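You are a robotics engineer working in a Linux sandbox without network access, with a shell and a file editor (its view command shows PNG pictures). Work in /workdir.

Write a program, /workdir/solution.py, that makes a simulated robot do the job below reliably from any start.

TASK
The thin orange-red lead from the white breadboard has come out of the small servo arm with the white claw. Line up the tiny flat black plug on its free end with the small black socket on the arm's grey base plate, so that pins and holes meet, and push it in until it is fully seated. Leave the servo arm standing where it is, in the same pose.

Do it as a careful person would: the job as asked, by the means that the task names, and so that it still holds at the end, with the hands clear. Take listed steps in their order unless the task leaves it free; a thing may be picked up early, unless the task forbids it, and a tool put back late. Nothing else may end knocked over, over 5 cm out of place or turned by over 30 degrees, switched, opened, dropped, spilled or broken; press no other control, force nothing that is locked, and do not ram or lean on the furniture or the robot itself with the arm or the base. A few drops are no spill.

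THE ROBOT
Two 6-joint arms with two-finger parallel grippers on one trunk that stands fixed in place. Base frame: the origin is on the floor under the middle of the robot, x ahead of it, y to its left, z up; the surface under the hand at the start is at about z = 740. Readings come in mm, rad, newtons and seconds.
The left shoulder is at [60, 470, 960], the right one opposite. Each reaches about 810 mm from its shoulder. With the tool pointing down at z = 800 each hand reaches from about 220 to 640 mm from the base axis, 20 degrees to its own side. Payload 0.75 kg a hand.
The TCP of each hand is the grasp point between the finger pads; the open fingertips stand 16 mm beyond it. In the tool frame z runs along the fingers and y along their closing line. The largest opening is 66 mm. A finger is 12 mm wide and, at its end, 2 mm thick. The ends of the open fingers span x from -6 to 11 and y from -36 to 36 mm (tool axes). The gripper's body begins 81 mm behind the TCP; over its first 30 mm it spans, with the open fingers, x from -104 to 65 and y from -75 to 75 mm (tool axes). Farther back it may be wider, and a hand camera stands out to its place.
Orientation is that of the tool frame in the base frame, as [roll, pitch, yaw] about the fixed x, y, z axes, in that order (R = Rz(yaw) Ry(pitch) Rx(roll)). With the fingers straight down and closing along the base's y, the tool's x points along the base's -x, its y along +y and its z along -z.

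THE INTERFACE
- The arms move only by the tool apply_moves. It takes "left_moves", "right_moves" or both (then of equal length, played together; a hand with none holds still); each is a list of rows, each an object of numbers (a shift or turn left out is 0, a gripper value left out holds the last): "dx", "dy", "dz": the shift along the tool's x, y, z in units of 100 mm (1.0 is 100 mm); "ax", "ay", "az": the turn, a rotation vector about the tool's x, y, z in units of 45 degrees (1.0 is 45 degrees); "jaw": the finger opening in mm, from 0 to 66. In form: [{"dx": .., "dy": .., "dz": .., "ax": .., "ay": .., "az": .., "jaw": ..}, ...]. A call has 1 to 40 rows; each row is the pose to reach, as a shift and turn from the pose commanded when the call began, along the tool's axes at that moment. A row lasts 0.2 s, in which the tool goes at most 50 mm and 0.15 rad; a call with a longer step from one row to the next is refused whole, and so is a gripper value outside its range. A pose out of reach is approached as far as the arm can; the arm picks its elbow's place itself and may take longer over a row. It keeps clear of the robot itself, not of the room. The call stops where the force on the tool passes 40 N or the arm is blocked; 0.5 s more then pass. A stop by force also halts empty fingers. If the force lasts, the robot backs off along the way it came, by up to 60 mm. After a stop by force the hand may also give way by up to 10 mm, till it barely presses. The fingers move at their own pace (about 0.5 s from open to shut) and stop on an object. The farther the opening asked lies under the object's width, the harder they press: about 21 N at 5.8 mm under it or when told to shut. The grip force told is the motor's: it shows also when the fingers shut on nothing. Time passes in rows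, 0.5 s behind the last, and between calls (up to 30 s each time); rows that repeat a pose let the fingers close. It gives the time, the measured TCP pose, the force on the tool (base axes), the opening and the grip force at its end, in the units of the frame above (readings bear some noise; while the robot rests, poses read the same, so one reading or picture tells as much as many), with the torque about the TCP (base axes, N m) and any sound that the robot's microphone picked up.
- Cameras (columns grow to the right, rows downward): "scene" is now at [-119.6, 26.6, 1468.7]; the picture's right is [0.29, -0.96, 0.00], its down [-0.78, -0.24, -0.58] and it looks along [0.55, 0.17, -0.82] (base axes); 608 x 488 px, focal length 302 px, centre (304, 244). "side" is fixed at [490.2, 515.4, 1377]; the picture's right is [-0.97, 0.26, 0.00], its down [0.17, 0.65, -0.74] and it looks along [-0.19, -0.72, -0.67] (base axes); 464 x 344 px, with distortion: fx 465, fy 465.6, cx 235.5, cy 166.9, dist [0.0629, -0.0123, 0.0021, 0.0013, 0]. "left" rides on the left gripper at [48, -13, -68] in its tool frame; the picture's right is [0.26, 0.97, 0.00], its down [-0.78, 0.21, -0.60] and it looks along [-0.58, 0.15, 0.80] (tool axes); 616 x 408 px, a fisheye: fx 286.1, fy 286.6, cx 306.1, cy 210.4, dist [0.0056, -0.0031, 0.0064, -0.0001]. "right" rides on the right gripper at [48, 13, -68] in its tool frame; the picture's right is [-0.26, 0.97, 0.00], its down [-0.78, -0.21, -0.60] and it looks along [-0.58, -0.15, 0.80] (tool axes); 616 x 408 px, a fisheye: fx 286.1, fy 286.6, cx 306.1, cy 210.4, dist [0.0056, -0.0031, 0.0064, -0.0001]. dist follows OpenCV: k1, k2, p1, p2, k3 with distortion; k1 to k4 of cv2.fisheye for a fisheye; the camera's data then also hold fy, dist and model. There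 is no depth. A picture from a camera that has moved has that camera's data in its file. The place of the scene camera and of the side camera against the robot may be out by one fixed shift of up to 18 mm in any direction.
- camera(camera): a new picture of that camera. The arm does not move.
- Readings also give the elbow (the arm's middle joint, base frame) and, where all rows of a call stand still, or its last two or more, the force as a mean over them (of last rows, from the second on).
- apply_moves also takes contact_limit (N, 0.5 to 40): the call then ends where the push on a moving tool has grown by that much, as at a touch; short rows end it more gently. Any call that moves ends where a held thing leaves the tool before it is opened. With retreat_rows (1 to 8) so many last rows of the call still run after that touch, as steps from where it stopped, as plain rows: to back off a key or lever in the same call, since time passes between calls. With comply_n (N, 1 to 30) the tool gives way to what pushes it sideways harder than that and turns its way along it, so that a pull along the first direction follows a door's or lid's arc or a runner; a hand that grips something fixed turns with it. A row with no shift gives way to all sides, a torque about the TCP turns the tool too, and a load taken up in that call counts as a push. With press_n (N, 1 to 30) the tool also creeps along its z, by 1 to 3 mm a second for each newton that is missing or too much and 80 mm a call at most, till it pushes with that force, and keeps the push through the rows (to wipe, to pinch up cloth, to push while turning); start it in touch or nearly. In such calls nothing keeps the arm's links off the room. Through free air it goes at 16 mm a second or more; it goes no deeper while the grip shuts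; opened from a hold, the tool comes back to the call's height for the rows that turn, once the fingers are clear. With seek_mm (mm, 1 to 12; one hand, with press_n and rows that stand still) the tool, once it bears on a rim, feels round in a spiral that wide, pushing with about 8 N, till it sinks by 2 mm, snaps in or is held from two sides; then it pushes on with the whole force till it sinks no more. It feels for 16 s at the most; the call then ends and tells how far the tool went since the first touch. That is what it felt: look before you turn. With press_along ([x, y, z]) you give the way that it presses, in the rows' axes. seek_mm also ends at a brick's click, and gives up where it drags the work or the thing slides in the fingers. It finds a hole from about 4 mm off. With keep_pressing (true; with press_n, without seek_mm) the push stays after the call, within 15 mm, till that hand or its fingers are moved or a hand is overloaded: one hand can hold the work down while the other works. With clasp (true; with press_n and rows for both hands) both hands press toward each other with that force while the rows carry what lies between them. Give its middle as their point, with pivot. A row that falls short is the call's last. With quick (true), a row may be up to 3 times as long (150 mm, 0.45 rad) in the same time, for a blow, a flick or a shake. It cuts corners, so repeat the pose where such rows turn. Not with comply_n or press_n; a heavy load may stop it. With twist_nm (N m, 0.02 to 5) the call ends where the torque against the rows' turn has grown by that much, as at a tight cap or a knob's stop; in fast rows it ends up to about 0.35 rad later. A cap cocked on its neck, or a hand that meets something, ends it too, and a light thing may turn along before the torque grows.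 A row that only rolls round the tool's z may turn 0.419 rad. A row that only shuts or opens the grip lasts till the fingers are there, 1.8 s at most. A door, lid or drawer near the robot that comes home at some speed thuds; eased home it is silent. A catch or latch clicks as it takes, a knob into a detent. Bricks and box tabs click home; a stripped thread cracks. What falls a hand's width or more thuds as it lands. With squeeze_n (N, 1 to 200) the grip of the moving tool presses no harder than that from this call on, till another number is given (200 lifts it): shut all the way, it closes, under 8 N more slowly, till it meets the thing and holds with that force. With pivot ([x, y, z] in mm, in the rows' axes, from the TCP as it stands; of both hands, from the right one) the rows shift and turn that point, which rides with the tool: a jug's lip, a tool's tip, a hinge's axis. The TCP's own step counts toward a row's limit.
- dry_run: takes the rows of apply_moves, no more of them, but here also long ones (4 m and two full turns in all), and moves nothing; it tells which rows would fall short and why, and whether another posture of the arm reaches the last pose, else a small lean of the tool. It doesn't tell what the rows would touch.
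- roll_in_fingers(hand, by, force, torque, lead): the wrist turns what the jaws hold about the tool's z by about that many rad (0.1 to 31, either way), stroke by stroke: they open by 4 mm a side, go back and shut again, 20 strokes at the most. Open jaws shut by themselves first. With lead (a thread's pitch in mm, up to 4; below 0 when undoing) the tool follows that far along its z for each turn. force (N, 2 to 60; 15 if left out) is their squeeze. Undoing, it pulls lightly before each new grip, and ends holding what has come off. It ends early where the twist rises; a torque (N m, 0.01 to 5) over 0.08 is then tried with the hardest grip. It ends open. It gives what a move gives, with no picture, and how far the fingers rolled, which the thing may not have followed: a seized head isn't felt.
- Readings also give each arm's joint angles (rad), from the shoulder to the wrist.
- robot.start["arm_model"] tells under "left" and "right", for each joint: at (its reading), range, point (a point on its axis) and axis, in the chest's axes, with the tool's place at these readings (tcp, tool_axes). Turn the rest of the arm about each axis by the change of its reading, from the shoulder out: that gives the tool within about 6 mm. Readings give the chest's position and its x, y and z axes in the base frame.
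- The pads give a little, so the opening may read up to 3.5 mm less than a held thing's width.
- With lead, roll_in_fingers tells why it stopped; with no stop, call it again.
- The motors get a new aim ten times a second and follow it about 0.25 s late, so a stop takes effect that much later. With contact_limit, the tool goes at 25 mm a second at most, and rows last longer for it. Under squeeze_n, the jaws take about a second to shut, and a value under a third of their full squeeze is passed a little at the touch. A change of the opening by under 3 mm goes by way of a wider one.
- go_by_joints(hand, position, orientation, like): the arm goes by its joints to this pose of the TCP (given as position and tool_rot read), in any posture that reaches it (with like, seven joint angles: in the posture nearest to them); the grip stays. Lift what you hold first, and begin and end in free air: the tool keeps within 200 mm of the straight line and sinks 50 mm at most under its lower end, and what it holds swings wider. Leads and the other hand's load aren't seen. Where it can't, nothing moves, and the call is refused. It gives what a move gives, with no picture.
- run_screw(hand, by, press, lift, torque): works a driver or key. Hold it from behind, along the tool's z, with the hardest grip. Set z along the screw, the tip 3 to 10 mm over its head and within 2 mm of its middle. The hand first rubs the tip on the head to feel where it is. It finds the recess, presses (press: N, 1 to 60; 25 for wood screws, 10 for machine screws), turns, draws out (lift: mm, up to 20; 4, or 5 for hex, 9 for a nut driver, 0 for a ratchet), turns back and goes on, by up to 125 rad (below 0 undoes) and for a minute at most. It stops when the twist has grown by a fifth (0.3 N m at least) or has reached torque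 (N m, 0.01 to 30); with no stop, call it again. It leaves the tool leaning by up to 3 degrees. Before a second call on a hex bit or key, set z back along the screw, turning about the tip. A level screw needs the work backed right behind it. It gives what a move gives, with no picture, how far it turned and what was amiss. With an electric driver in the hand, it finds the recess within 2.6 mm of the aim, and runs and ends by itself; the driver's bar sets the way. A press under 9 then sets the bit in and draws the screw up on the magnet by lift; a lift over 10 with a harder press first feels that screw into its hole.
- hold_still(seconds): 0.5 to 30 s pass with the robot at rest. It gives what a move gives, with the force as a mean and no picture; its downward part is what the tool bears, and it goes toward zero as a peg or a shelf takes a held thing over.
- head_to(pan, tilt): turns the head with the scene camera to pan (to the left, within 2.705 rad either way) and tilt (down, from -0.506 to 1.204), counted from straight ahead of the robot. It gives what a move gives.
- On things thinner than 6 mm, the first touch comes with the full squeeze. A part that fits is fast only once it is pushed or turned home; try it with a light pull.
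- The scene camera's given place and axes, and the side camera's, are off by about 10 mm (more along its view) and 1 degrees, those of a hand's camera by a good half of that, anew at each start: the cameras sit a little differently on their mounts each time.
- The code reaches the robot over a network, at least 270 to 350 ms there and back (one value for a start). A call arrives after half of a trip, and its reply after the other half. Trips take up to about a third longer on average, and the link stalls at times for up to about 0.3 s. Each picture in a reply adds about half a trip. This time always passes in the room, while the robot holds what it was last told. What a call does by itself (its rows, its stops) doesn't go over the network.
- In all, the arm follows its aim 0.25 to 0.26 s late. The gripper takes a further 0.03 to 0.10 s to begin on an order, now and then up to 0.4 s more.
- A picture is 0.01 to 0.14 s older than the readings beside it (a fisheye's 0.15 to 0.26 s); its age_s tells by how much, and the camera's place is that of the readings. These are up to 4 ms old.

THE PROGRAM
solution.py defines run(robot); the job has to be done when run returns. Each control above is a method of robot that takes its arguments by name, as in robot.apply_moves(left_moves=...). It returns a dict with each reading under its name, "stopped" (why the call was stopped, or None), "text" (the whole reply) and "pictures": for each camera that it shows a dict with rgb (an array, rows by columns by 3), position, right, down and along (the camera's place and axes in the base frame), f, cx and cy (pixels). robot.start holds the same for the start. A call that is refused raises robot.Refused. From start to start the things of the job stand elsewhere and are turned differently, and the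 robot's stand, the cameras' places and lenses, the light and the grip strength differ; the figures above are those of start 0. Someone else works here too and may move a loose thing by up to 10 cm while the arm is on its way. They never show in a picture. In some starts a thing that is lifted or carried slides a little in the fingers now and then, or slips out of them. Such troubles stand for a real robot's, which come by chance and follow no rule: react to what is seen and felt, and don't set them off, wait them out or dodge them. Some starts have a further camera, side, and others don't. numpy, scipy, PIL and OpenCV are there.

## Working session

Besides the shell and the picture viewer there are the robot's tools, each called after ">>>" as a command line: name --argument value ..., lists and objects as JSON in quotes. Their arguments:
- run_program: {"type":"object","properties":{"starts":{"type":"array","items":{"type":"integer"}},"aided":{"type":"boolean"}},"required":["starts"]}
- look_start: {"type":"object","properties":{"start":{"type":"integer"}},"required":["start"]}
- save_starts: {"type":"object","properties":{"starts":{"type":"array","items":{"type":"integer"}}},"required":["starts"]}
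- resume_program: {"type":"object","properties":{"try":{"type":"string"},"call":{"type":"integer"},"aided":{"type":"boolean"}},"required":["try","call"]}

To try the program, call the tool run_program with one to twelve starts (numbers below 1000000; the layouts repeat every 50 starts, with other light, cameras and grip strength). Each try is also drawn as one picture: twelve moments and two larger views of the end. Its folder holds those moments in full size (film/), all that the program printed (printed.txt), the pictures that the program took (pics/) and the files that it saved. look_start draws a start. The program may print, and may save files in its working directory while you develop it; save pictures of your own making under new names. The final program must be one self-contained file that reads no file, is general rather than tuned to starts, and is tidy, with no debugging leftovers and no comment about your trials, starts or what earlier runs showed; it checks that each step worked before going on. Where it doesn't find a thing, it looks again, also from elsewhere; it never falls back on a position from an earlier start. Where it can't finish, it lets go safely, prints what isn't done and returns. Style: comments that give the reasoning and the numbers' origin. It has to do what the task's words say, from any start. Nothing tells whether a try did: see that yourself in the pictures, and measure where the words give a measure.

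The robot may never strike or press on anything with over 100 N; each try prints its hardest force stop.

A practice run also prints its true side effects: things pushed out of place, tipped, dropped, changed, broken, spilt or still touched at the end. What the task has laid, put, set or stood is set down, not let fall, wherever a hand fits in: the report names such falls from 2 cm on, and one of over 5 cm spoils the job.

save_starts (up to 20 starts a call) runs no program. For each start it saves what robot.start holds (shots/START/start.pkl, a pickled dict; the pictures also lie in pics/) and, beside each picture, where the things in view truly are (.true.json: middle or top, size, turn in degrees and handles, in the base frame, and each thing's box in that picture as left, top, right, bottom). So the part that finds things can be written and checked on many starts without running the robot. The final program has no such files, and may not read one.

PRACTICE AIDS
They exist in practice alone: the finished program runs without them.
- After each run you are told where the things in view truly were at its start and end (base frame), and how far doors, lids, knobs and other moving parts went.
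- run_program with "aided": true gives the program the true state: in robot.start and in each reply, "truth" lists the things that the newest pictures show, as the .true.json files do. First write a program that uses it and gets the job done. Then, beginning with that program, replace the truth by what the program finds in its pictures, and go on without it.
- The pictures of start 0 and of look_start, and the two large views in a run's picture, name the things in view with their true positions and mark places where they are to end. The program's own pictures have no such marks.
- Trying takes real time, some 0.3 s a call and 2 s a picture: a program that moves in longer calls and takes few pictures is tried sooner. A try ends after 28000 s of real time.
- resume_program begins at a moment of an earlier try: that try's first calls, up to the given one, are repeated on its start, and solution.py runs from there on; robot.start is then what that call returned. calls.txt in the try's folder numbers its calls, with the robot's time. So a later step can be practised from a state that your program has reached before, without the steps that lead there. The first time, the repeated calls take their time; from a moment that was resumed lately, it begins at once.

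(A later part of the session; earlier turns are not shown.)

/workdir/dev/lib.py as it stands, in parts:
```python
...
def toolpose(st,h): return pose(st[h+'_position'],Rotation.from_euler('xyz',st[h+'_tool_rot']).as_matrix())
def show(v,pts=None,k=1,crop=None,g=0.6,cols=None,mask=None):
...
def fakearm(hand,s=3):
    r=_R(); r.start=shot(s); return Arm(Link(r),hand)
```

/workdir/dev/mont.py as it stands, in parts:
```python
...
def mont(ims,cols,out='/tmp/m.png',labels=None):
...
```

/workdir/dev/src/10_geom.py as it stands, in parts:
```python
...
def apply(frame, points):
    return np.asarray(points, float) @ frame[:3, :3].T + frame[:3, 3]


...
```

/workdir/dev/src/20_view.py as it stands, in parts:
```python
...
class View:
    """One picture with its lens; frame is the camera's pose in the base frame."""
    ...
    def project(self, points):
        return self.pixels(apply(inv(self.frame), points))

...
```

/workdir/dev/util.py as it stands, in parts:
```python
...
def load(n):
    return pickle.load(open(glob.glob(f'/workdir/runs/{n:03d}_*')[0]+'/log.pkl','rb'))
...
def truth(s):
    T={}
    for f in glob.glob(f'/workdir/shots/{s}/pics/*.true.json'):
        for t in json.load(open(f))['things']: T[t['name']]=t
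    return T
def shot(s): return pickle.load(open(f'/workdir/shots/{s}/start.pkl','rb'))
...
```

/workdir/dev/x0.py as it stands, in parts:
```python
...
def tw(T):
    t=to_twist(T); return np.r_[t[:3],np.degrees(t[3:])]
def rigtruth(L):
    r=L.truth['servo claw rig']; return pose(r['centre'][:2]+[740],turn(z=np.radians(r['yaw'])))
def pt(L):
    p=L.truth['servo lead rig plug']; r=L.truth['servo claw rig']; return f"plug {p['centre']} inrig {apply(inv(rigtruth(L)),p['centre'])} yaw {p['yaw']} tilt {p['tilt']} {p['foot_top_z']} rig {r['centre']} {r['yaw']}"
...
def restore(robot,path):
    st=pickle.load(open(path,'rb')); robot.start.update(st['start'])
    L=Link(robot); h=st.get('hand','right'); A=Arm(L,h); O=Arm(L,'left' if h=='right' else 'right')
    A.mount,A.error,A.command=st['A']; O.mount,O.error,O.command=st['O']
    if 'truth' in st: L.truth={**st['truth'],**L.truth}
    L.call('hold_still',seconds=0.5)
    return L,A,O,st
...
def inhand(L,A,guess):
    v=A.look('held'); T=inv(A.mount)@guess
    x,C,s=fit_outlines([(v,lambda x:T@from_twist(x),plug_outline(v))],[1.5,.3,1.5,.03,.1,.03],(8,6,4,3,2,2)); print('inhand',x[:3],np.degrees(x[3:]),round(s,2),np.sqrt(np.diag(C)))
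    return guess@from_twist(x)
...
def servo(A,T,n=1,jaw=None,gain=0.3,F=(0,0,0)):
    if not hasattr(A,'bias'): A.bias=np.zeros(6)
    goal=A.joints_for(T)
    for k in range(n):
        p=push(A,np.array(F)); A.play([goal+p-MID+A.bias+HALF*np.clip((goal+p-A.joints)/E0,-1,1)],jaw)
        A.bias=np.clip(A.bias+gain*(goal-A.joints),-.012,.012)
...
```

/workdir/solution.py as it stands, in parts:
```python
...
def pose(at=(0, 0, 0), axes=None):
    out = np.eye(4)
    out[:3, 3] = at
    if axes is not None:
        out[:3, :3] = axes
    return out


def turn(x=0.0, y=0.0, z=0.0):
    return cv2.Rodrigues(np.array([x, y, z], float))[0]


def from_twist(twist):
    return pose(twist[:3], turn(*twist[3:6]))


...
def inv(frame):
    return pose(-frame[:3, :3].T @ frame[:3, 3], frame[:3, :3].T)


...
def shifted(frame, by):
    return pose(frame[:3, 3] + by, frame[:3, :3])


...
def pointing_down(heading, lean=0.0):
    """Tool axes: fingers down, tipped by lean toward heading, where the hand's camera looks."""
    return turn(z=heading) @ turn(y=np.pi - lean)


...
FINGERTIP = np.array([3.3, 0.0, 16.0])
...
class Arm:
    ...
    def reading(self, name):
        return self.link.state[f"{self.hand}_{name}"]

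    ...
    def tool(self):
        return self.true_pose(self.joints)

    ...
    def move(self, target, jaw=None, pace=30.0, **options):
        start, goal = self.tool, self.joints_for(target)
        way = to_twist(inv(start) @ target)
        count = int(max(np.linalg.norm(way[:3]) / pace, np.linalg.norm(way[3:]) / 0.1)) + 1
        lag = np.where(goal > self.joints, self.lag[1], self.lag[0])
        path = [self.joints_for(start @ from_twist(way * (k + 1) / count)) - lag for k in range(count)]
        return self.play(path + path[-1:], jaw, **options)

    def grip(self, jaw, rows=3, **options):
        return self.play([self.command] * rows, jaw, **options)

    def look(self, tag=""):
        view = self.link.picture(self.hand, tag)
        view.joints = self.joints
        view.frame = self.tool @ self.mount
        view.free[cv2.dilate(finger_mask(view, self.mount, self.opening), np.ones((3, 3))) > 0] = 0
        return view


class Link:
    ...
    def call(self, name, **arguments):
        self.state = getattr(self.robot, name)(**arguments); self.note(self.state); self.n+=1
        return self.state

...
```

```bash
cd /workdir/dev; cat util.py lib.py mont.py top.py
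```

```text
import sys; sys.path.insert(0,'/workdir/dev')
import pickle,glob,json,numpy as np,cv2
from mont import mont
from scipy.spatial.transform import Rotation as Rot
np.set_printoptions(precision=2,suppress=True,linewidth=180)
def load(n):
    return pickle.load(open(glob.glob(f'/workdir/runs/{n:03d}_*')[0]+'/log.pkl','rb'))
def gam(im,g=0.55): return (255*(im/255.)**g).astype(np.uint8)
def bgr(e): return np.ascontiguousarray(e['pic']['rgb'][:,:,::-1])
def truth(s):
    T={}
    for f in glob.glob(f'/workdir/shots/{s}/pics/*.true.json'):
        for t in json.load(open(f))['things']: T[t['name']]=t
    return T
def shot(s): return pickle.load(open(f'/workdir/shots/{s}/start.pkl','rb'))
def grid(im,x0,y0,x1,y1,k,step=20):
    o=cv2.resize(im[y0:y1,x0:x1],None,fx=k,fy=k,interpolation=cv2.INTER_CUBIC)
    for x in range((x0+step-1)//step*step,x1,step):
        X=int((x-x0+.5)*k); cv2.putText(o,str(x),(X-12,10),0,0.35,(255,0,0),1)
        for y in range((y0+step-1)//step*step,y1,step):
            Y=int((y-y0+.5)*k); cv2.drawMarker(o,(X,Y),(255,255,0),0,5,1); cv2.putText(o,str(y),(0,Y+3),0,0.35,(255,0,0),1)
    return o
K=dict(f=286.1,fy=286.6,cx=306.1,cy=210.4,dist=[0.0056,-0.0031,0.0064,-0.0001])
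def fproj(P,K=K):
    P=np.asarray(P,float); r=np.hypot(P[...,0],P[...,1])+1e-12; t=np.arctan2(r,P[...,2]); k=K['dist']; t2=t*t
    d=t*(1+t2*(k[0]+t2*(k[1]+t2*(k[2]+t2*k[3]))))/r
    return np.stack([K['f']*d*P[...,0]+K['cx'],K['fy']*d*P[...,1]+K['cy']],-1)
def fray(uv,K=K):
    uv=np.asarray(uv,float); x=(uv[...,0]-K['cx'])/K['f']; y=(uv[...,1]-K['cy'])/K['fy']; d=np.hypot(x,y)+1e-12; t=d.copy(); k=K['dist']
    for _ in range(6): t2=t*t; t=d/(1+t2*(k[0]+t2*(k[1]+t2*(k[2]+t2*k[3]))))
    return np.stack([x/d*np.sin(t),y/d*np.sin(t),np.cos(t)],-1)
def campose(p):
    R=np.stack([p['right'],p['down'],p['along']],1); return np.array(p['position'],float),Rot.from_matrix(R).as_matrix()
def Rz(a): return Rot.from_euler('z',a).as_matrix()
def Ex(w): return Rot.from_rotvec(w).as_matrix()
def Lg(R): return Rot.from_matrix(R).as_rotvec()
import glob as _g
from util import *
for _f in sorted(_g.glob('/workdir/dev/src/*.py')): exec(compile(open(_f).read(),_f,'exec'))
def toolpose(st,h): return pose(st[h+'_position'],Rotation.from_euler('xyz',st[h+'_tool_rot']).as_matrix())
def show(v,pts=None,k=1,crop=None,g=0.6,cols=None,mask=None):
    im=gam(np.ascontiguousarray(v.rgb[:,:,::-1]),g)
    if mask is not None:
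        im=im.copy(); cv2.drawContours(im,cv2.findContours(mask.astype(np.uint8),cv2.RETR_LIST,cv2.CHAIN_APPROX_NONE)[0],-1,(255,100,0),1)
    x0,y0,x1,y1=[int(a) for a in crop] if crop is not None else (0,0,im.shape[1],im.shape[0])
    im=cv2.warpAffine(im,np.array([[k,0,(.5-x0)*k-.5],[0,k,(.5-y0)*k-.5]]),(int((x1-x0)*k),int((y1-y0)*k)),flags=cv2.INTER_CUBIC)
    if pts is not None:
        for i,p in enumerate(pts):
            if np.all(np.abs(p)<3000): cv2.circle(im,(int(round((p[0]-x0+.5)*k-.5)),int(round((p[1]-y0+.5)*k-.5))),1 if k>1.5 else 0,(0,255,0) if cols is None else cols[i],-1)
    return im
def tw(T):
    t=to_twist(T); return np.r_[t[:3],np.degrees(t[3:])]
class _R: pass
def fakearm(hand,s=3):
    r=_R(); r.start=shot(s); return Arm(Link(r),hand)
import sys,cv2,numpy as np,glob
def mont(ims,cols,out='/tmp/m.png',labels=None):
    h=max(i.shape[0] for i in ims);w=max(i.shape[1] for i in ims)
    rows=(len(ims)+cols-1)//cols
    M=np.zeros((rows*h,cols*w,3),np.uint8)
    for k,i in enumerate(ims):
        if i.ndim==2:i=cv2.cvtColor(i,cv2.COLOR_GRAY2BGR)
        M[k//cols*h:k//cols*h+i.shape[0],k%cols*w:k%cols*w+i.shape[1]]=i
        if labels: cv2.putText(M,str(labels[k]),(k%cols*w+3,k//cols*h+14),0,0.5,(0,255,255),1)
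    cv2.imwrite(out,M)
if __name__=='__main__':
    cols=int(sys.argv[1]);a=sys.argv[2:];crop=None
    if a[0].startswith('c:'): crop=[float(x) for x in a[0][2:].split(',')];a=a[1:]
    ims=[cv2.imread(f) for f in a]
    if crop:
        x0,y0,x1,y1=map(int,crop[:4]);ims=[cv2.resize(i[y0:y1,x0:x1],None,fx=crop[4],fy=crop[4],interpolation=cv2.INTER_CUBIC) for i in ims]
        if len(crop)>5: ims=[(255*(i/255.)**crop[5]).astype(np.uint8) for i in ims]
    mont(ims,cols,labels=[f.split('/')[-3][-8:]+' '+f.split('/')[-1][:-4] if f.count('/')>1 else f for f in a])
from lib import *
def topdown(v,z=743,x=(250,780),y=(-300,420),k=0.85):
    X,Y=np.meshgrid(np.arange(x[1],x[0],-1/k),np.arange(y[1],y[0],-1/k),indexing='ij')
    p=v.project(np.stack([X,Y,X*0+z],-1)).astype(np.float32)
    return cv2.remap(np.ascontiguousarray(v.rgb[:,:,::-1]).astype(np.uint8),p[...,0],p[...,1],cv2.INTER_CUBIC)
if __name__=='__main__':
    S=[int(a) for a in sys.argv[2:]]
    mont([topdown(View(shot(s)['pictures'][sys.argv[1]])) for s in S],3,labels=S)
```

```bash
cd /workdir; python3 dev/mont.py 2 start0/pics/000_scene.png start0/pics/000_left.png start0/pics/000_right.png start0/pics/000_side.png; cp /tmp/m.png /tmp/m0.png; cd dev; python3 top.py scene 0 1 2 3 4 5 6 7 8; ls ../runs/015_start8 ../runs/015_start8/pics | head -80; cat ../runs/015_start8/calls.txt | cut -c1-150 | head -40
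```

```text
../runs/015_start8:
calls.txt
film
film.png
log.pkl
moves.pkl
pics
printed.txt
solution.py
state.pkl
state0.pkl

../runs/015_start8/pics:
000_left.json
000_left.png
000_right.json
000_right.png
000_scene.json
000_scene.png
000_side.json
000_side.png
005_left.json
005_left.png
007_left.json
007_left.png
010_left.json
010_left.png
012_left.json
012_left.png
015_left.json
015_left.png
023_left.json
023_left.png
027_left.json
027_left.png
030_left.json
030_left.png
040_left.json
040_left.png
043_left.json
043_left.png
045_left.json
045_left.png
047_left.json
047_left.png
050_left.json
050_left.png
052_left.json
052_left.png
054_left.json
054_left.png
057_left.json
057_left.png
059_left.json
059_left.png
061_left.json
061_left.png
1 2.0 s go_by_joints
2 3.7 s go_by_joints
3 5.4 s apply_moves
4 5.7 s camera
5 7.7 s apply_moves
6 8.1 s camera
7 11.2 s apply_moves
8 11.6 s camera
9 14.5 s apply_moves
10 14.9 s camera
11 17.2 s apply_moves
12 17.6 s camera
13 19.3 s hold_still
14 21.7 s apply_moves
15 22.9 s apply_moves
16 24.0 s apply_moves
17 25.0 s apply_moves
18 26.2 s apply_moves
19 26.6 s camera
20 28.9 s apply_moves
21 30.5 s apply_moves
22 30.9 s camera
23 35.8 s apply_moves
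24 36.2 s camera
25 37.8 s hold_still
26 38.9 s apply_moves
27 40.0 s apply_moves
28 41.1 s apply_moves
29 42.2 s apply_moves
30 43.4 s apply_moves
31 44.5 s apply_moves
32 45.5 s apply_moves
33 45.9 s camera
34 47.2 s apply_moves
35 47.6 s camera
36 48.9 s apply_moves
37 49.3 s camera
38 50.6 s apply_moves
39 51.0 s camera
40 52.3 s apply_moves
```

View /tmp/m0.png

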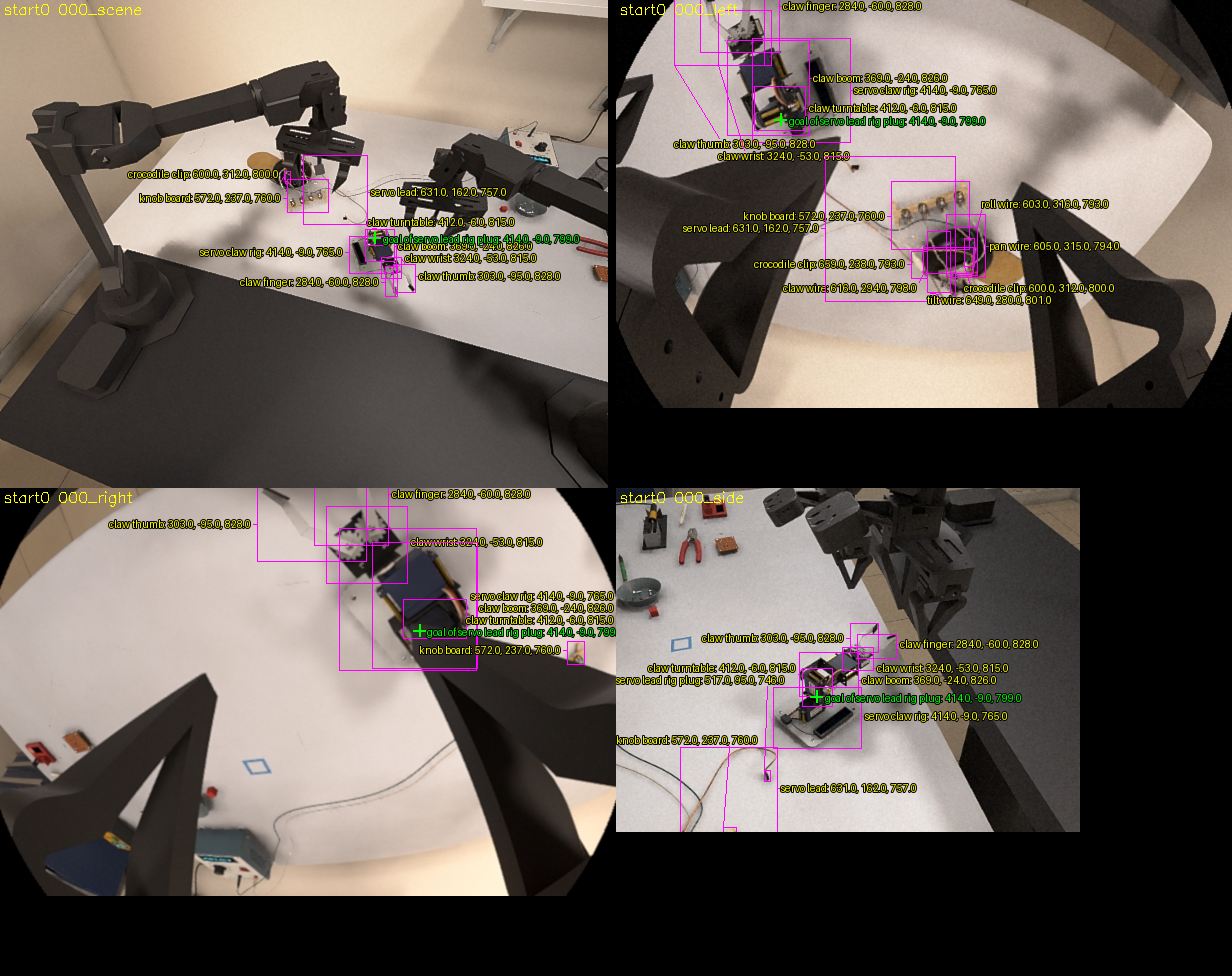

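```bash
cd /workdir/dev; cat > x8.py <<'EOF'
def run(robot):
    L,A,O,st=restore(robot,'/workdir/runs/015_start8/state.pkl'); rig=rigtruth(L); H=st['H']
    seat=rig@pose([-52,21,22])
    def at(): return tw(inv(seat)@A.tool@H).round(1)
    try:
        for name,offs in (('y',[[0,k,.7,0,0,0] for k in np.arange(4,-.1,-.33)]),
                          ('x',[[-k,0,.7,0,0,0] for k in np.arange(4,-.1,-.33)]),
                          ('yaw',[[0,0,.7,0,0,k] for k in np.arange(.45,-.01,-.03)]),
                          ('rx',[[0,0,.3+6*k,-k,0,0] for k in np.arange(.3,-.01,-.025)]),
                          ('ry',[[0,0,.5,0,-k,0] for k in np.arange(.35,-.01,-.025)])):
            T=seat@from_twist(np.array(offs[0]))@inv(H)
            A.move(shifted(T,[0,0,12]),pace=5)
            for z in (9,6,4,2,1): servo(A,shifted(T,[0,0,z]))
            hist=[]
            for o in offs:
                servo(A,seat@from_twist(np.array(o))@inv(H)); hist.append(at())
                if 'heard' in L.state['text']: break
            A.look(); print(name,'heard' in L.state['text'],len(hist),hist[-2:],pt(L)[:110])
            for f in (2,4,6,8,10,13,16,20):
                servo(A,A.tool,gain=0,F=[0,0,f]); extra=[l for l in L.state['text'].split('\n') if not l.startswith(('left','right','chest','head','t:'))]
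                print('   pull',f,at(),A.reading('ft_force'),A.opening,extra)
                if at()[2]>2.5: break
            A.look(); print(pt(L)[:110])
            if L.truth['servo lead rig plug']['centre'][2]<763: break
            A.move(shifted(seat@inv(H),[0,0,12]),pace=5); H=inhand(L,A,H)
    finally: pickle.dump(L.log,open('log.pkl','wb')); pickle.dump(L.moves,open('moves.pkl','wb'))
EOF
cat src/*.py x0.py x8.py > ../solution.py
```

```text
(no output)
```

>>> resume_program --try "015_start8" --call 25 --aided true

```text
start 8: the program ran to its end; ended at 146 s after 99 calls; force stops 0; side effects: rig plug is still touched; picture: runs/016_start8/film.png
truly, at the start (base frame, mm): servo lead rig plug middle [435.0, 144.0, 746.0], turned 71.0 degrees; servo claw rig middle [448.0, -88.0, 765.0], turned -63.0 degrees; claw turntable middle [445.0, -90.0, 815.0], turned to -0.0 degrees (shut -75.0, open 75.0); claw boom middle [461.0, -134.0, 826.0], turned to -0.0 degrees (shut -25.0, open 50.0); tilt knob middle [563.0, 219.0, 769.0], turned to -50.0 degrees (shut -150.0, open 150.0); crocodile clip middle [600.0, 312.0, 800.0], turned -142.0 degrees; knob board middle [572.0, 237.0, 760.0], turned -52.0 degrees; claw knob middle [583.0, 194.0, 769.0], turned to 0.0 degrees (shut -150.0, open 150.0); claw wire middle [616.0, 294.0, 798.0]; roll wire middle [603.0, 316.0, 793.0]; pan wire middle [605.0, 315.0, 794.0]; claw wrist middle [488.0, -180.0, 815.0], turned to 0.0 degrees (shut -75.0, open 75.0); tilt wire middle [649.0, 280.0, 801.0]; servo lead middle [612.0, 183.0, 759.0]; crocodile clip middle [658.0, 238.0, 793.0], turned -142.0 degrees; claw finger middle [493.0, -221.0, 828.0], turned to 17.5 degrees (shut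 0.0, open 35.0)
truly, at the end (base frame, mm): servo lead rig plug middle [442.0, -30.0, 772.0], turned 117.0 degrees; servo claw rig middle [448.0, -88.0, 765.0], turned -63.0 degrees; claw turntable middle [445.0, -90.0, 815.0], turned to 0.0 degrees (shut -75.0, open 75.0); claw boom middle [461.0, -134.0, 826.0], turned to -0.1 degrees (shut -25.0, open 50.0); claw wrist middle [488.0, -180.0, 815.0], turned to 0.1 degrees (shut -75.0, open 75.0); claw thumb middle [528.0, -203.0, 828.0], turned to 17.5 degrees (shut 0.0, open 35.0); claw finger middle [493.0, -221.0, 828.0], turned to 17.5 degrees (shut 0.0, open 35.0); servo lead middle [601.0, 128.0, 767.0]; claw knob middle [583.0, 194.0, 769.0], turned to 0.0 degrees (shut -150.0, open 150.0); tilt knob middle [563.0, 219.0, 769.0], turned to -50.0 degrees (shut -150.0, open 150.0); knob board middle [572.0, 237.0, 760.0], turned -52.0 degrees; crocodile clip middle [658.0, 238.0, 793.0], turned -142.0 degrees; green test lead middle [781.0, -110.0, 763.0]; claw wire middle [616.0, 294.0, 798.0]; tilt wire middle [649.0, 280.0, 801.0]; crocodile clip middle [600.0, 312.0, 800.0], turned -142.0 degrees
truly, parts that move: claw turntable turns from -75 (shut) to 75 (open) degrees: -0 at the start, -0 to -0 on the way, 0 at the end; claw boom turns from -25 (shut) to 50 (open) degrees: -0 at the start, -0.1 to -0 on the way, -0.1 at the end; tilt knob turns from -150 (shut) to 150 (open) degrees: -50 at the start, -50 to -50 on the way, -50 at the end; claw knob turns from -150 (shut) to 150 (open) degrees: 0 at the start, 0 to 0 on the way, 0 at the end; claw wrist turns from -75 (shut) to 75 (open) degrees: 0 at the start, 0 to 0.1 on the way, 0.1 at the end; claw finger turns from 0 (shut) to 35 (open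) degrees: 17.5 at the start, 17.5 to 17.5 on the way, 17.5 at the end; claw thumb turns from 0 (shut) to 35 (open) degrees: 17.5 at the start, 17.5 to 17.5 on the way, 17.5 at the end
 True 9 [array([ 0.7,  2.1,  1.3, -0.1, -0.1, -0.1]), array([ 0.4,  1.6,  0.6, -0.1, -0.1, -0.1])] plug [445.0, -32.0, 763.0] inrig [-51.26  22.75  23.  ] yaw 117.0 tilt 5 [757.0, 769.0] rig [448.0, -88.0, 765
   pull 2 [ 0.8  1.3  1.4 -0.2 -0.1 -0.2] [-7.0, 8.4, -8.4] 11.2 []
   pull 4 [ 7.2  3.6 12.1  0.  -1.6  0.4] [-1.5, 2.7, -9.1] 11.2 ['heard: pop']
plug [450.0, -37.0, 775.0] inrig [-44.96  24.15  35.  ] yaw 117.0 tilt 1 [769.0, 781.0] rig [448.0, -88.0, 765
inhand [ 0.23  0.   -0.15] [ 0.05 -2.   -0.03] 0.32 [1.17 0.3  0.68 0.03 0.06 0.03]
x True 11 [array([-0.4, -0.3,  1. , -0.3, -0.4,  0.1]), array([-0.1, -0.4,  0.4, -0.2, -0.1, -0. ])] plug [443.0, -32.0, 763.0] inrig [-52.52  20.05  23.  ] yaw 116.0 tilt 2 [757.0, 769.0] rig [448.0, -88.0, 765
   pull 2 [ 3.2  0.8  3.8  0.  -0.7  0.2] [-2.0, 2.9, -8.1] 11.2 ['heard: pop']
plug [446.0, -35.0, 766.0] inrig [-48.51  21.44  26.  ] yaw 117.0 tilt 2 [760.0, 772.0] rig [448.0, -88.0, 765
inhand [ 0.23 -0.    0.06] [ 0.15 -1.2  -0.08] 0.39 [1.15 0.3  0.72 0.02 0.05 0.03]
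yaw True 2 [array([ 1.6, -0.3,  1.9, -0.1, -0.3, 25.8]), array([ 0.9, -0.5,  0.4, -0.2, -0.2, 24.4])] plug [444.0, -32.0, 762.0] inrig [-52.09  20.95  22.  ] yaw 141.0 tilt 1 [756.0, 768.0] rig [448.0, -88.0, 765
   pull 2 [ 3.4  0.8  4.3 -0.1 -0.7 24.2] [-2.6, 2.5, -8.7] 11.2 ['heard: pop']
plug [446.0, -35.0, 767.0] inrig [-48.51  21.44  27.  ] yaw 141.0 tilt 0 [761.0, 773.0] rig [448.0, -88.0, 765
inhand [0.21 0.   0.03] [-0.31 -1.32  0.17] 0.28 [1.15 0.3  0.75 0.02 0.05 0.03]
rx True 10 [array([ 0.2,  0.1,  0.3, -5.8,  0.1, -0.1]), array([ 0.2, -0.2,  0.1, -4.2,  0.2, -0.2])] plug [444.0, -32.0, 762.0] inrig [-52.09  20.95  22.  ] yaw 117.0 tilt 2 [756.0, 769.0] rig [448.0, -88.0, 765
   pull 2 [ 3.  -0.3  6.3 -4.1 -0.5 -0.1] [-2.0, 2.6, -8.7] 11.6 ['heard: pop']
plug [445.0, -35.0, 769.0] inrig [-48.95  20.54  29.  ] yaw 117.0 tilt 2 [763.0, 775.0] rig [448.0, -88.0, 765
inhand [ 0.21 -0.   -0.02] [ 0.71 -1.65 -0.58] 0.8 [1.14 0.3  0.79 0.02 0.04 0.02]
ry True 10 [array([-0.4,  0.4,  0.6,  0.2, -8.5, -0. ]), array([ 0.1, -0.1,  0.1,  0. , -7.4,  0.1])] plug [444.0, -32.0, 762.0] inrig [-51.71  21.86  22.  ] yaw 118.0 tilt 3 [756.0, 769.0] rig [448.0, -88.0, 765
   pull 2 [ 4.2  0.1  4.   0.1 -8.2  0.2] [1.8, -3.0, -7.6] 11.2 ['heard: pop']
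plug [446.0, -36.0, 767.0] inrig [-47.24  21.83  27.  ] yaw 118.0 tilt 2 [761.0, 774.0] rig [448.0, -88.0, 765
inhand [-0.12  0.   -0.09] [ 0.12  0.4  -0.07] 0.85 [1.11 0.3  0.82 0.02 0.04 0.02]
```

```bash
cd /workdir/dev; cat > x9.py <<'EOF'
def run(robot):
    L,A,O,st=restore(robot,'/workdir/runs/015_start8/state0.pkl'); rig=rigtruth(L); plug=st['plug']
    try:
        G=pose([0,0,0],pointing_down(np.pi/2,0.5))@pose(-FINGERTIP)
        A.move(shifted(plug@G,[0,0,45]),pace=15,jaw=30); A.look('a')
        A.move(shifted(plug@G,[0,0,3]),pace=5,jaw=20); servo(A,plug@G,4); A.look('pre'); print(pt(L)[:110],tw(inv(plug@G)@A.tool))
        A.grip(0,5); H=inv(A.tool)@plug; H[1,3]=0; A.look('shut'); print(A.opening,pt(L)[:110])
        cur=plug
        for dx,dy,a in ((0,-100,0.9),(-60,-90,-0.9),(0,-30,-1.6)):
            A.move(shifted(cur@G,[0,0,25]),pace=10); inhand(L,A,H); print(pt(L)[:110])
            cur=shifted(plug,[dx,dy,0])@pose(axes=turn(z=a))
            A.move(shifted(cur@G,[0,0,25]),pace=15); inhand(L,A,H); print(pt(L)[:110])
            A.move(shifted(cur@G,[0,0,3]),pace=5); servo(A,cur@G,3); A.look('down'); print('down',pt(L)[:110])
            A.grip(20,4); A.look('open'); print('open',pt(L)[:110])
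            L.call('hold_still',seconds=15); A.look('wait'); print('wait',pt(L)[:110])
            servo(A,cur@G,2); A.grip(0,5)
    finally: pickle.dump(L.log,open('log.pkl','wb')); pickle.dump(L.moves,open('moves.pkl','wb'))
EOF
cat src/*.py x0.py x9.py > ../solution.py
```

```text
(no output)
```

>>> resume_program --try "015_start8" --call 13 --aided true

```text
start 8: the program ran to its end; ended at 144 s after 59 calls; force stops 0; side effects: none; picture: runs/017_start8/film.png
truly, at the start (base frame, mm): servo lead rig plug middle [435.0, 144.0, 746.0], turned 71.0 degrees; servo claw rig middle [448.0, -88.0, 765.0], turned -63.0 degrees; claw turntable middle [445.0, -90.0, 815.0], turned to -0.0 degrees (shut -75.0, open 75.0); claw boom middle [461.0, -134.0, 826.0], turned to -0.0 degrees (shut -25.0, open 50.0); tilt knob middle [563.0, 219.0, 769.0], turned to -50.0 degrees (shut -150.0, open 150.0); crocodile clip middle [600.0, 312.0, 800.0], turned -142.0 degrees; knob board middle [572.0, 237.0, 760.0], turned -52.0 degrees; claw knob middle [583.0, 194.0, 769.0], turned to 0.0 degrees (shut -150.0, open 150.0); claw wire middle [616.0, 294.0, 798.0]; roll wire middle [603.0, 316.0, 793.0]; pan wire middle [605.0, 315.0, 794.0]; claw wrist middle [488.0, -180.0, 815.0], turned to 0.0 degrees (shut -75.0, open 75.0); tilt wire middle [649.0, 280.0, 801.0]; servo lead middle [612.0, 183.0, 759.0]; crocodile clip middle [658.0, 238.0, 793.0], turned -142.0 degrees; claw finger middle [493.0, -221.0, 828.0], turned to 17.5 degrees (shut 0.0, open 35.0)
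truly, at the end (base frame, mm): servo lead rig plug middle [440.0, 73.0, 746.0], turned 168.0 degrees; servo claw rig middle [448.0, -88.0, 765.0], turned -63.0 degrees; tilt knob middle [563.0, 219.0, 769.0], turned to -50.0 degrees (shut -150.0, open 150.0); knob board middle [572.0, 237.0, 760.0], turned -52.0 degrees; claw knob middle [583.0, 194.0, 769.0], turned to 0.0 degrees (shut -150.0, open 150.0); servo lead middle [622.0, 163.0, 756.0]; claw turntable middle [445.0, -90.0, 815.0], turned to -0.0 degrees (shut -75.0, open 75.0); crocodile clip middle [658.0, 238.0, 793.0], turned -142.0 degrees; claw wire middle [616.0, 294.0, 798.0]; crocodile clip middle [600.0, 312.0, 800.0], turned -142.0 degrees; roll wire middle [603.0, 316.0, 793.0]; pan wire middle [605.0, 315.0, 794.0]; claw boom middle [461.0, -134.0, 826.0], turned to -0.0 degrees (shut -25.0, open 50.0); claw finger middle [493.0, -221.0, 828.0], turned to 17.5 degrees (shut 0.0, open 35.0); tilt wire middle [649.0, 280.0, 801.0]; weight disc middle [648.0, 313.0, 768.0], turned -102.0 degrees
truly, parts that move: claw turntable turns from -75 (shut) to 75 (open) degrees: -0 at the start, -0 to -0 on the way, -0 at the end; claw boom turns from -25 (shut) to 50 (open) degrees: -0 at the start, -0 to -0 on the way, -0 at the end; tilt knob turns from -150 (shut) to 150 (open) degrees: -50 at the start, -50 to -50 on the way, -50 at the end; claw knob turns from -150 (shut) to 150 (open) degrees: 0 at the start, 0 to 0 on the way, 0 at the end; claw wrist turns from -75 (shut) to 75 (open) degrees: 0 at the start, 0 to 0 on the way, 0 at the end; claw finger turns from 0 (shut) to 35 (open) degrees: 17.5 at the start, 17.5 to 17.5 on the way, 17.5 at the end; claw thumb turns from 0 (shut) to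 35 (open) degrees: 17.5 at the start, 17.5 to 17.5 on the way, 17.5 at the end; roll knob turns from -150 (shut) to 150 (open) degrees: -0 at the start, -0 to -0 on the way, -0 at the end
plug [441.0, 150.0, 747.0] inrig [-215.24  101.81    7.  ] yaw 75.0 tilt 40 [740.0, 753.0] rig [448.0, -88.0,  [-1.49 -0.77 -1.09  0.23 -0.23 -0.09]
2.0 plug [442.0, 145.0, 746.0] inrig [-210.33  100.43    6.  ] yaw 71.0 tilt 6 [740.0, 753.0] rig [448.0, -88.0, 7
inhand [-0.23 -0.01 -0.18] [-0.04 -0.99 -0.29] 0.13 [0.42 0.3  1.35 0.03 0.08 0.03]
plug [439.0, 143.0, 772.0] inrig [-209.91   96.85   32.  ] yaw 70.0 tilt 6 [765.0, 778.0] rig [448.0, -88.0, 7
inhand [-0.08  0.    0.05] [-0.03  0.28 -0.09] 0.09 [0.59 0.3  1.44 0.03 0.09 0.03]
plug [437.0, 49.0, 769.0] inrig [-127.06   52.4    29.  ] yaw 122.0 tilt 5 [763.0, 776.0] rig [448.0, -88.0, 7
down plug [440.0, 47.0, 746.0] inrig [-123.92   54.16    6.  ] yaw 122.0 tilt 5 [740.0, 753.0] rig [448.0, -88.0, 7
open plug [436.0, 62.0, 747.0] inrig [-139.1    57.41    7.  ] yaw 120.0 tilt 14 [740.0, 754.0] rig [448.0, -88.0, 
wait plug [440.0, 73.0, 746.0] inrig [-147.08   65.96    6.  ] yaw 168.0 tilt 90 [740.0, 752.0] rig [448.0, -88.0, 
inhand [ 0. -0.  0.] [0. 0. 0.] 0.0 [1.5  0.3  1.5  0.03 0.1  0.03]
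plug [440.0, 73.0, 746.0] inrig [-147.08   65.96    6.  ] yaw 168.0 tilt 90 [740.0, 752.0] rig [448.0, -88.0, 
inhand [-0.  0.  0.] [0. 0. 0.] 0.0 [1.5  0.3  1.5  0.03 0.1  0.03]
plug [440.0, 73.0, 746.0] inrig [-147.08   65.96    6.  ] yaw 168.0 tilt 90 [740.0, 752.0] rig [448.0, -88.0, 
down plug [440.0, 73.0, 746.0] inrig [-147.08   65.96    6.  ] yaw 168.0 tilt 90 [740.0, 752.0] rig [448.0, -88.0, 
open plug [440.0, 73.0, 746.0] inrig [-147.08   65.96    6.  ] yaw 168.0 tilt 90 [740.0, 752.0] rig [448.0, -88.0, 
wait plug [440.0, 73.0, 746.0] inrig [-147.08   65.96    6.  ] yaw 168.0 tilt 90 [740.0, 752.0] rig [448.0, -88.0, 
inhand [0. 0. 0.] [ 0.  0. -0.] 0.0 [1.5  0.3  1.5  0.03 0.1  0.03]
plug [440.0, 73.0, 746.0] inrig [-147.08   65.96    6.  ] yaw 168.0 tilt 90 [740.0, 752.0] rig [448.0, -88.0, 
inhand [0.86 0.01 0.  ] [-0.    0.    0.11] 0.0 [0.62 0.3  1.5  0.03 0.1  0.03]
plug [440.0, 73.0, 746.0] inrig [-147.08   65.96    6.  ] yaw 168.0 tilt 90 [740.0, 752.0] rig [448.0, -88.0, 
down plug [440.0, 73.0, 746.0] inrig [-147.08   65.96    6.  ] yaw 168.0 tilt 90 [740.0, 752.0] rig [448.0, -88.0, 
open plug [440.0, 73.0, 746.0] inrig [-147.08   65.96    6.  ] yaw 168.0 tilt 90 [740.0, 752.0] rig [448.0, -88.0, 
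wait plug [440.0, 73.0, 746.0] inrig [-147.08   65.96    6.  ] yaw 168.0 tilt 90 [740.0, 752.0] rig [448.0, -88.0,
```

```bash
cd /workdir/dev; cat > /tmp/a.py <<'EOF'
import sys; sys.path.insert(0,'/workdir/dev')
from lib import *
L=load(17)[:8]
mont([show(View(e['pic']),k=1.5,crop=(170,40,450,300)) for e in L],4,labels=[e['tag'] for e in L])
EOF
python3 /tmp/a.py
```

```text
(no output)
```

View /tmp/m.png

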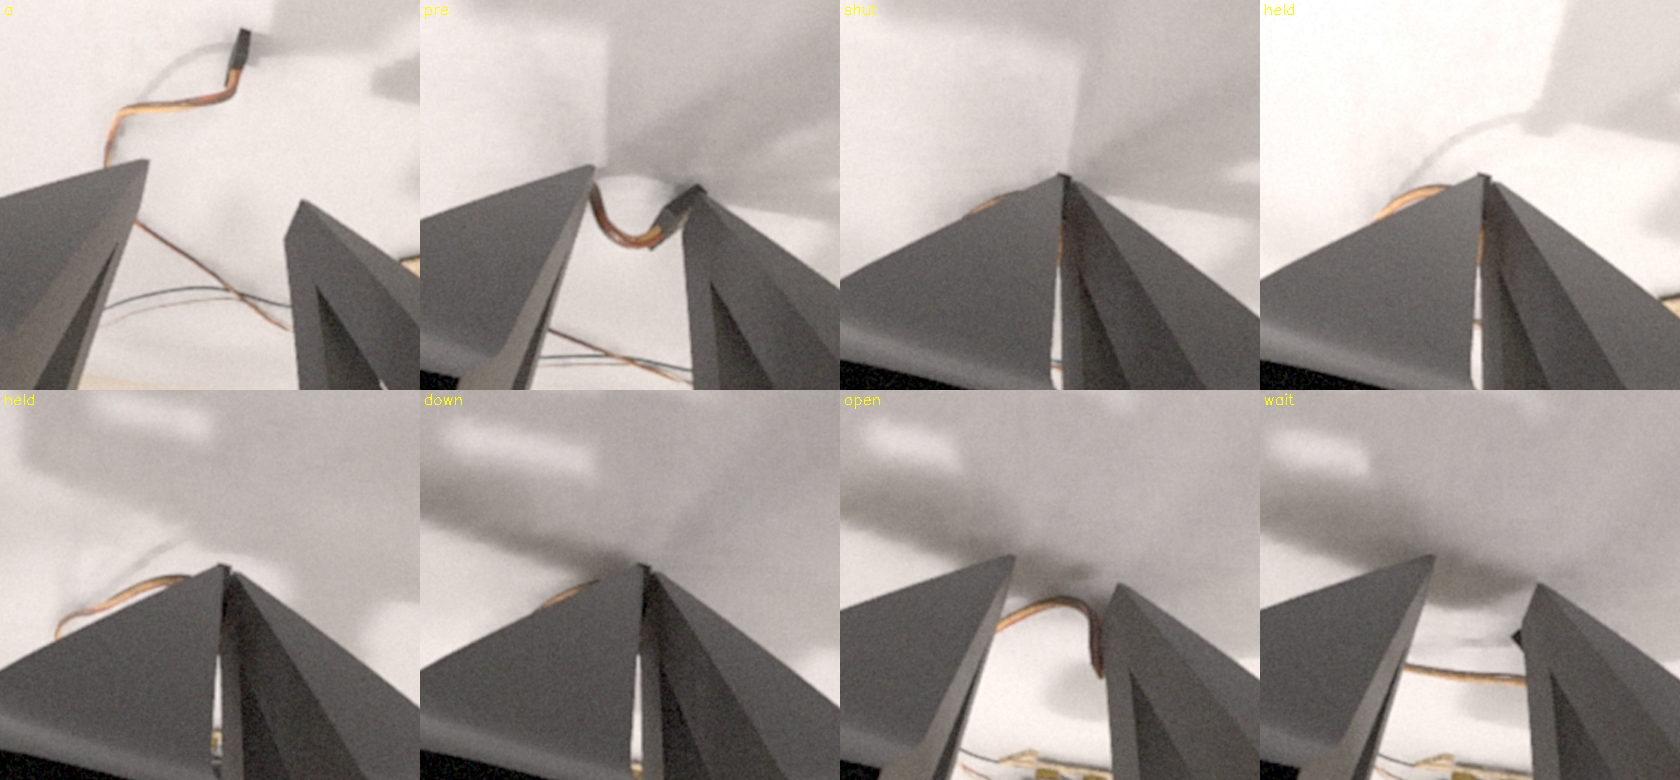

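```bash
cd /workdir/dev; cat > /tmp/a.py <<'EOF'
import sys; sys.path.insert(0,'/workdir/dev')
from lib import *
B=np.array([[-104,-27,-135,-30,27,-85],[-35,-75,-111,35,75,-81],[30,-30,-100,65,30,-60],[-35,-38,-230,45,38,-111]],float).reshape(-1,2,3)
def edges(b):
    P=[]
    for a in range(3):
        for i,j in itertools.product((0,1),repeat=2):
            e=np.zeros((40,3)); e[:,a]=np.linspace(*b[:,a],40); e[:,(a+1)%3]=b[i,(a+1)%3]; e[:,(a+2)%3]=b[j,(a+2)%3]; P.append(e)
    return np.vstack(P)
ims=[]
print(fakearm('left').limits)
for s,cam,h in((0,'side','left'),(0,'side','right'),(0,'scene','left'),(3,'scene','right')):
    S=shot(s); v=View(S['pictures'][cam]); T=toolpose(S,h); P=v.project(apply(T,np.vstack([edges(b) for b in B]))); c=v.project(apply(T,[0,0,-90.]))
    for p in (None,P): ims.append(show(v,p,k=2.2,crop=(c[0]-95,c[1]-95,c[0]+95,c[1]+95),g=.5))
mont(ims,4)
EOF
python3 /tmp/a.py
```

```text
[[-3.05  3.05]
 [-1.82  1.22]
 [ 0.03  3.11]
 [-3.05  3.05]
 [-1.83  2.2 ]
 [-3.05  3.05]]
```

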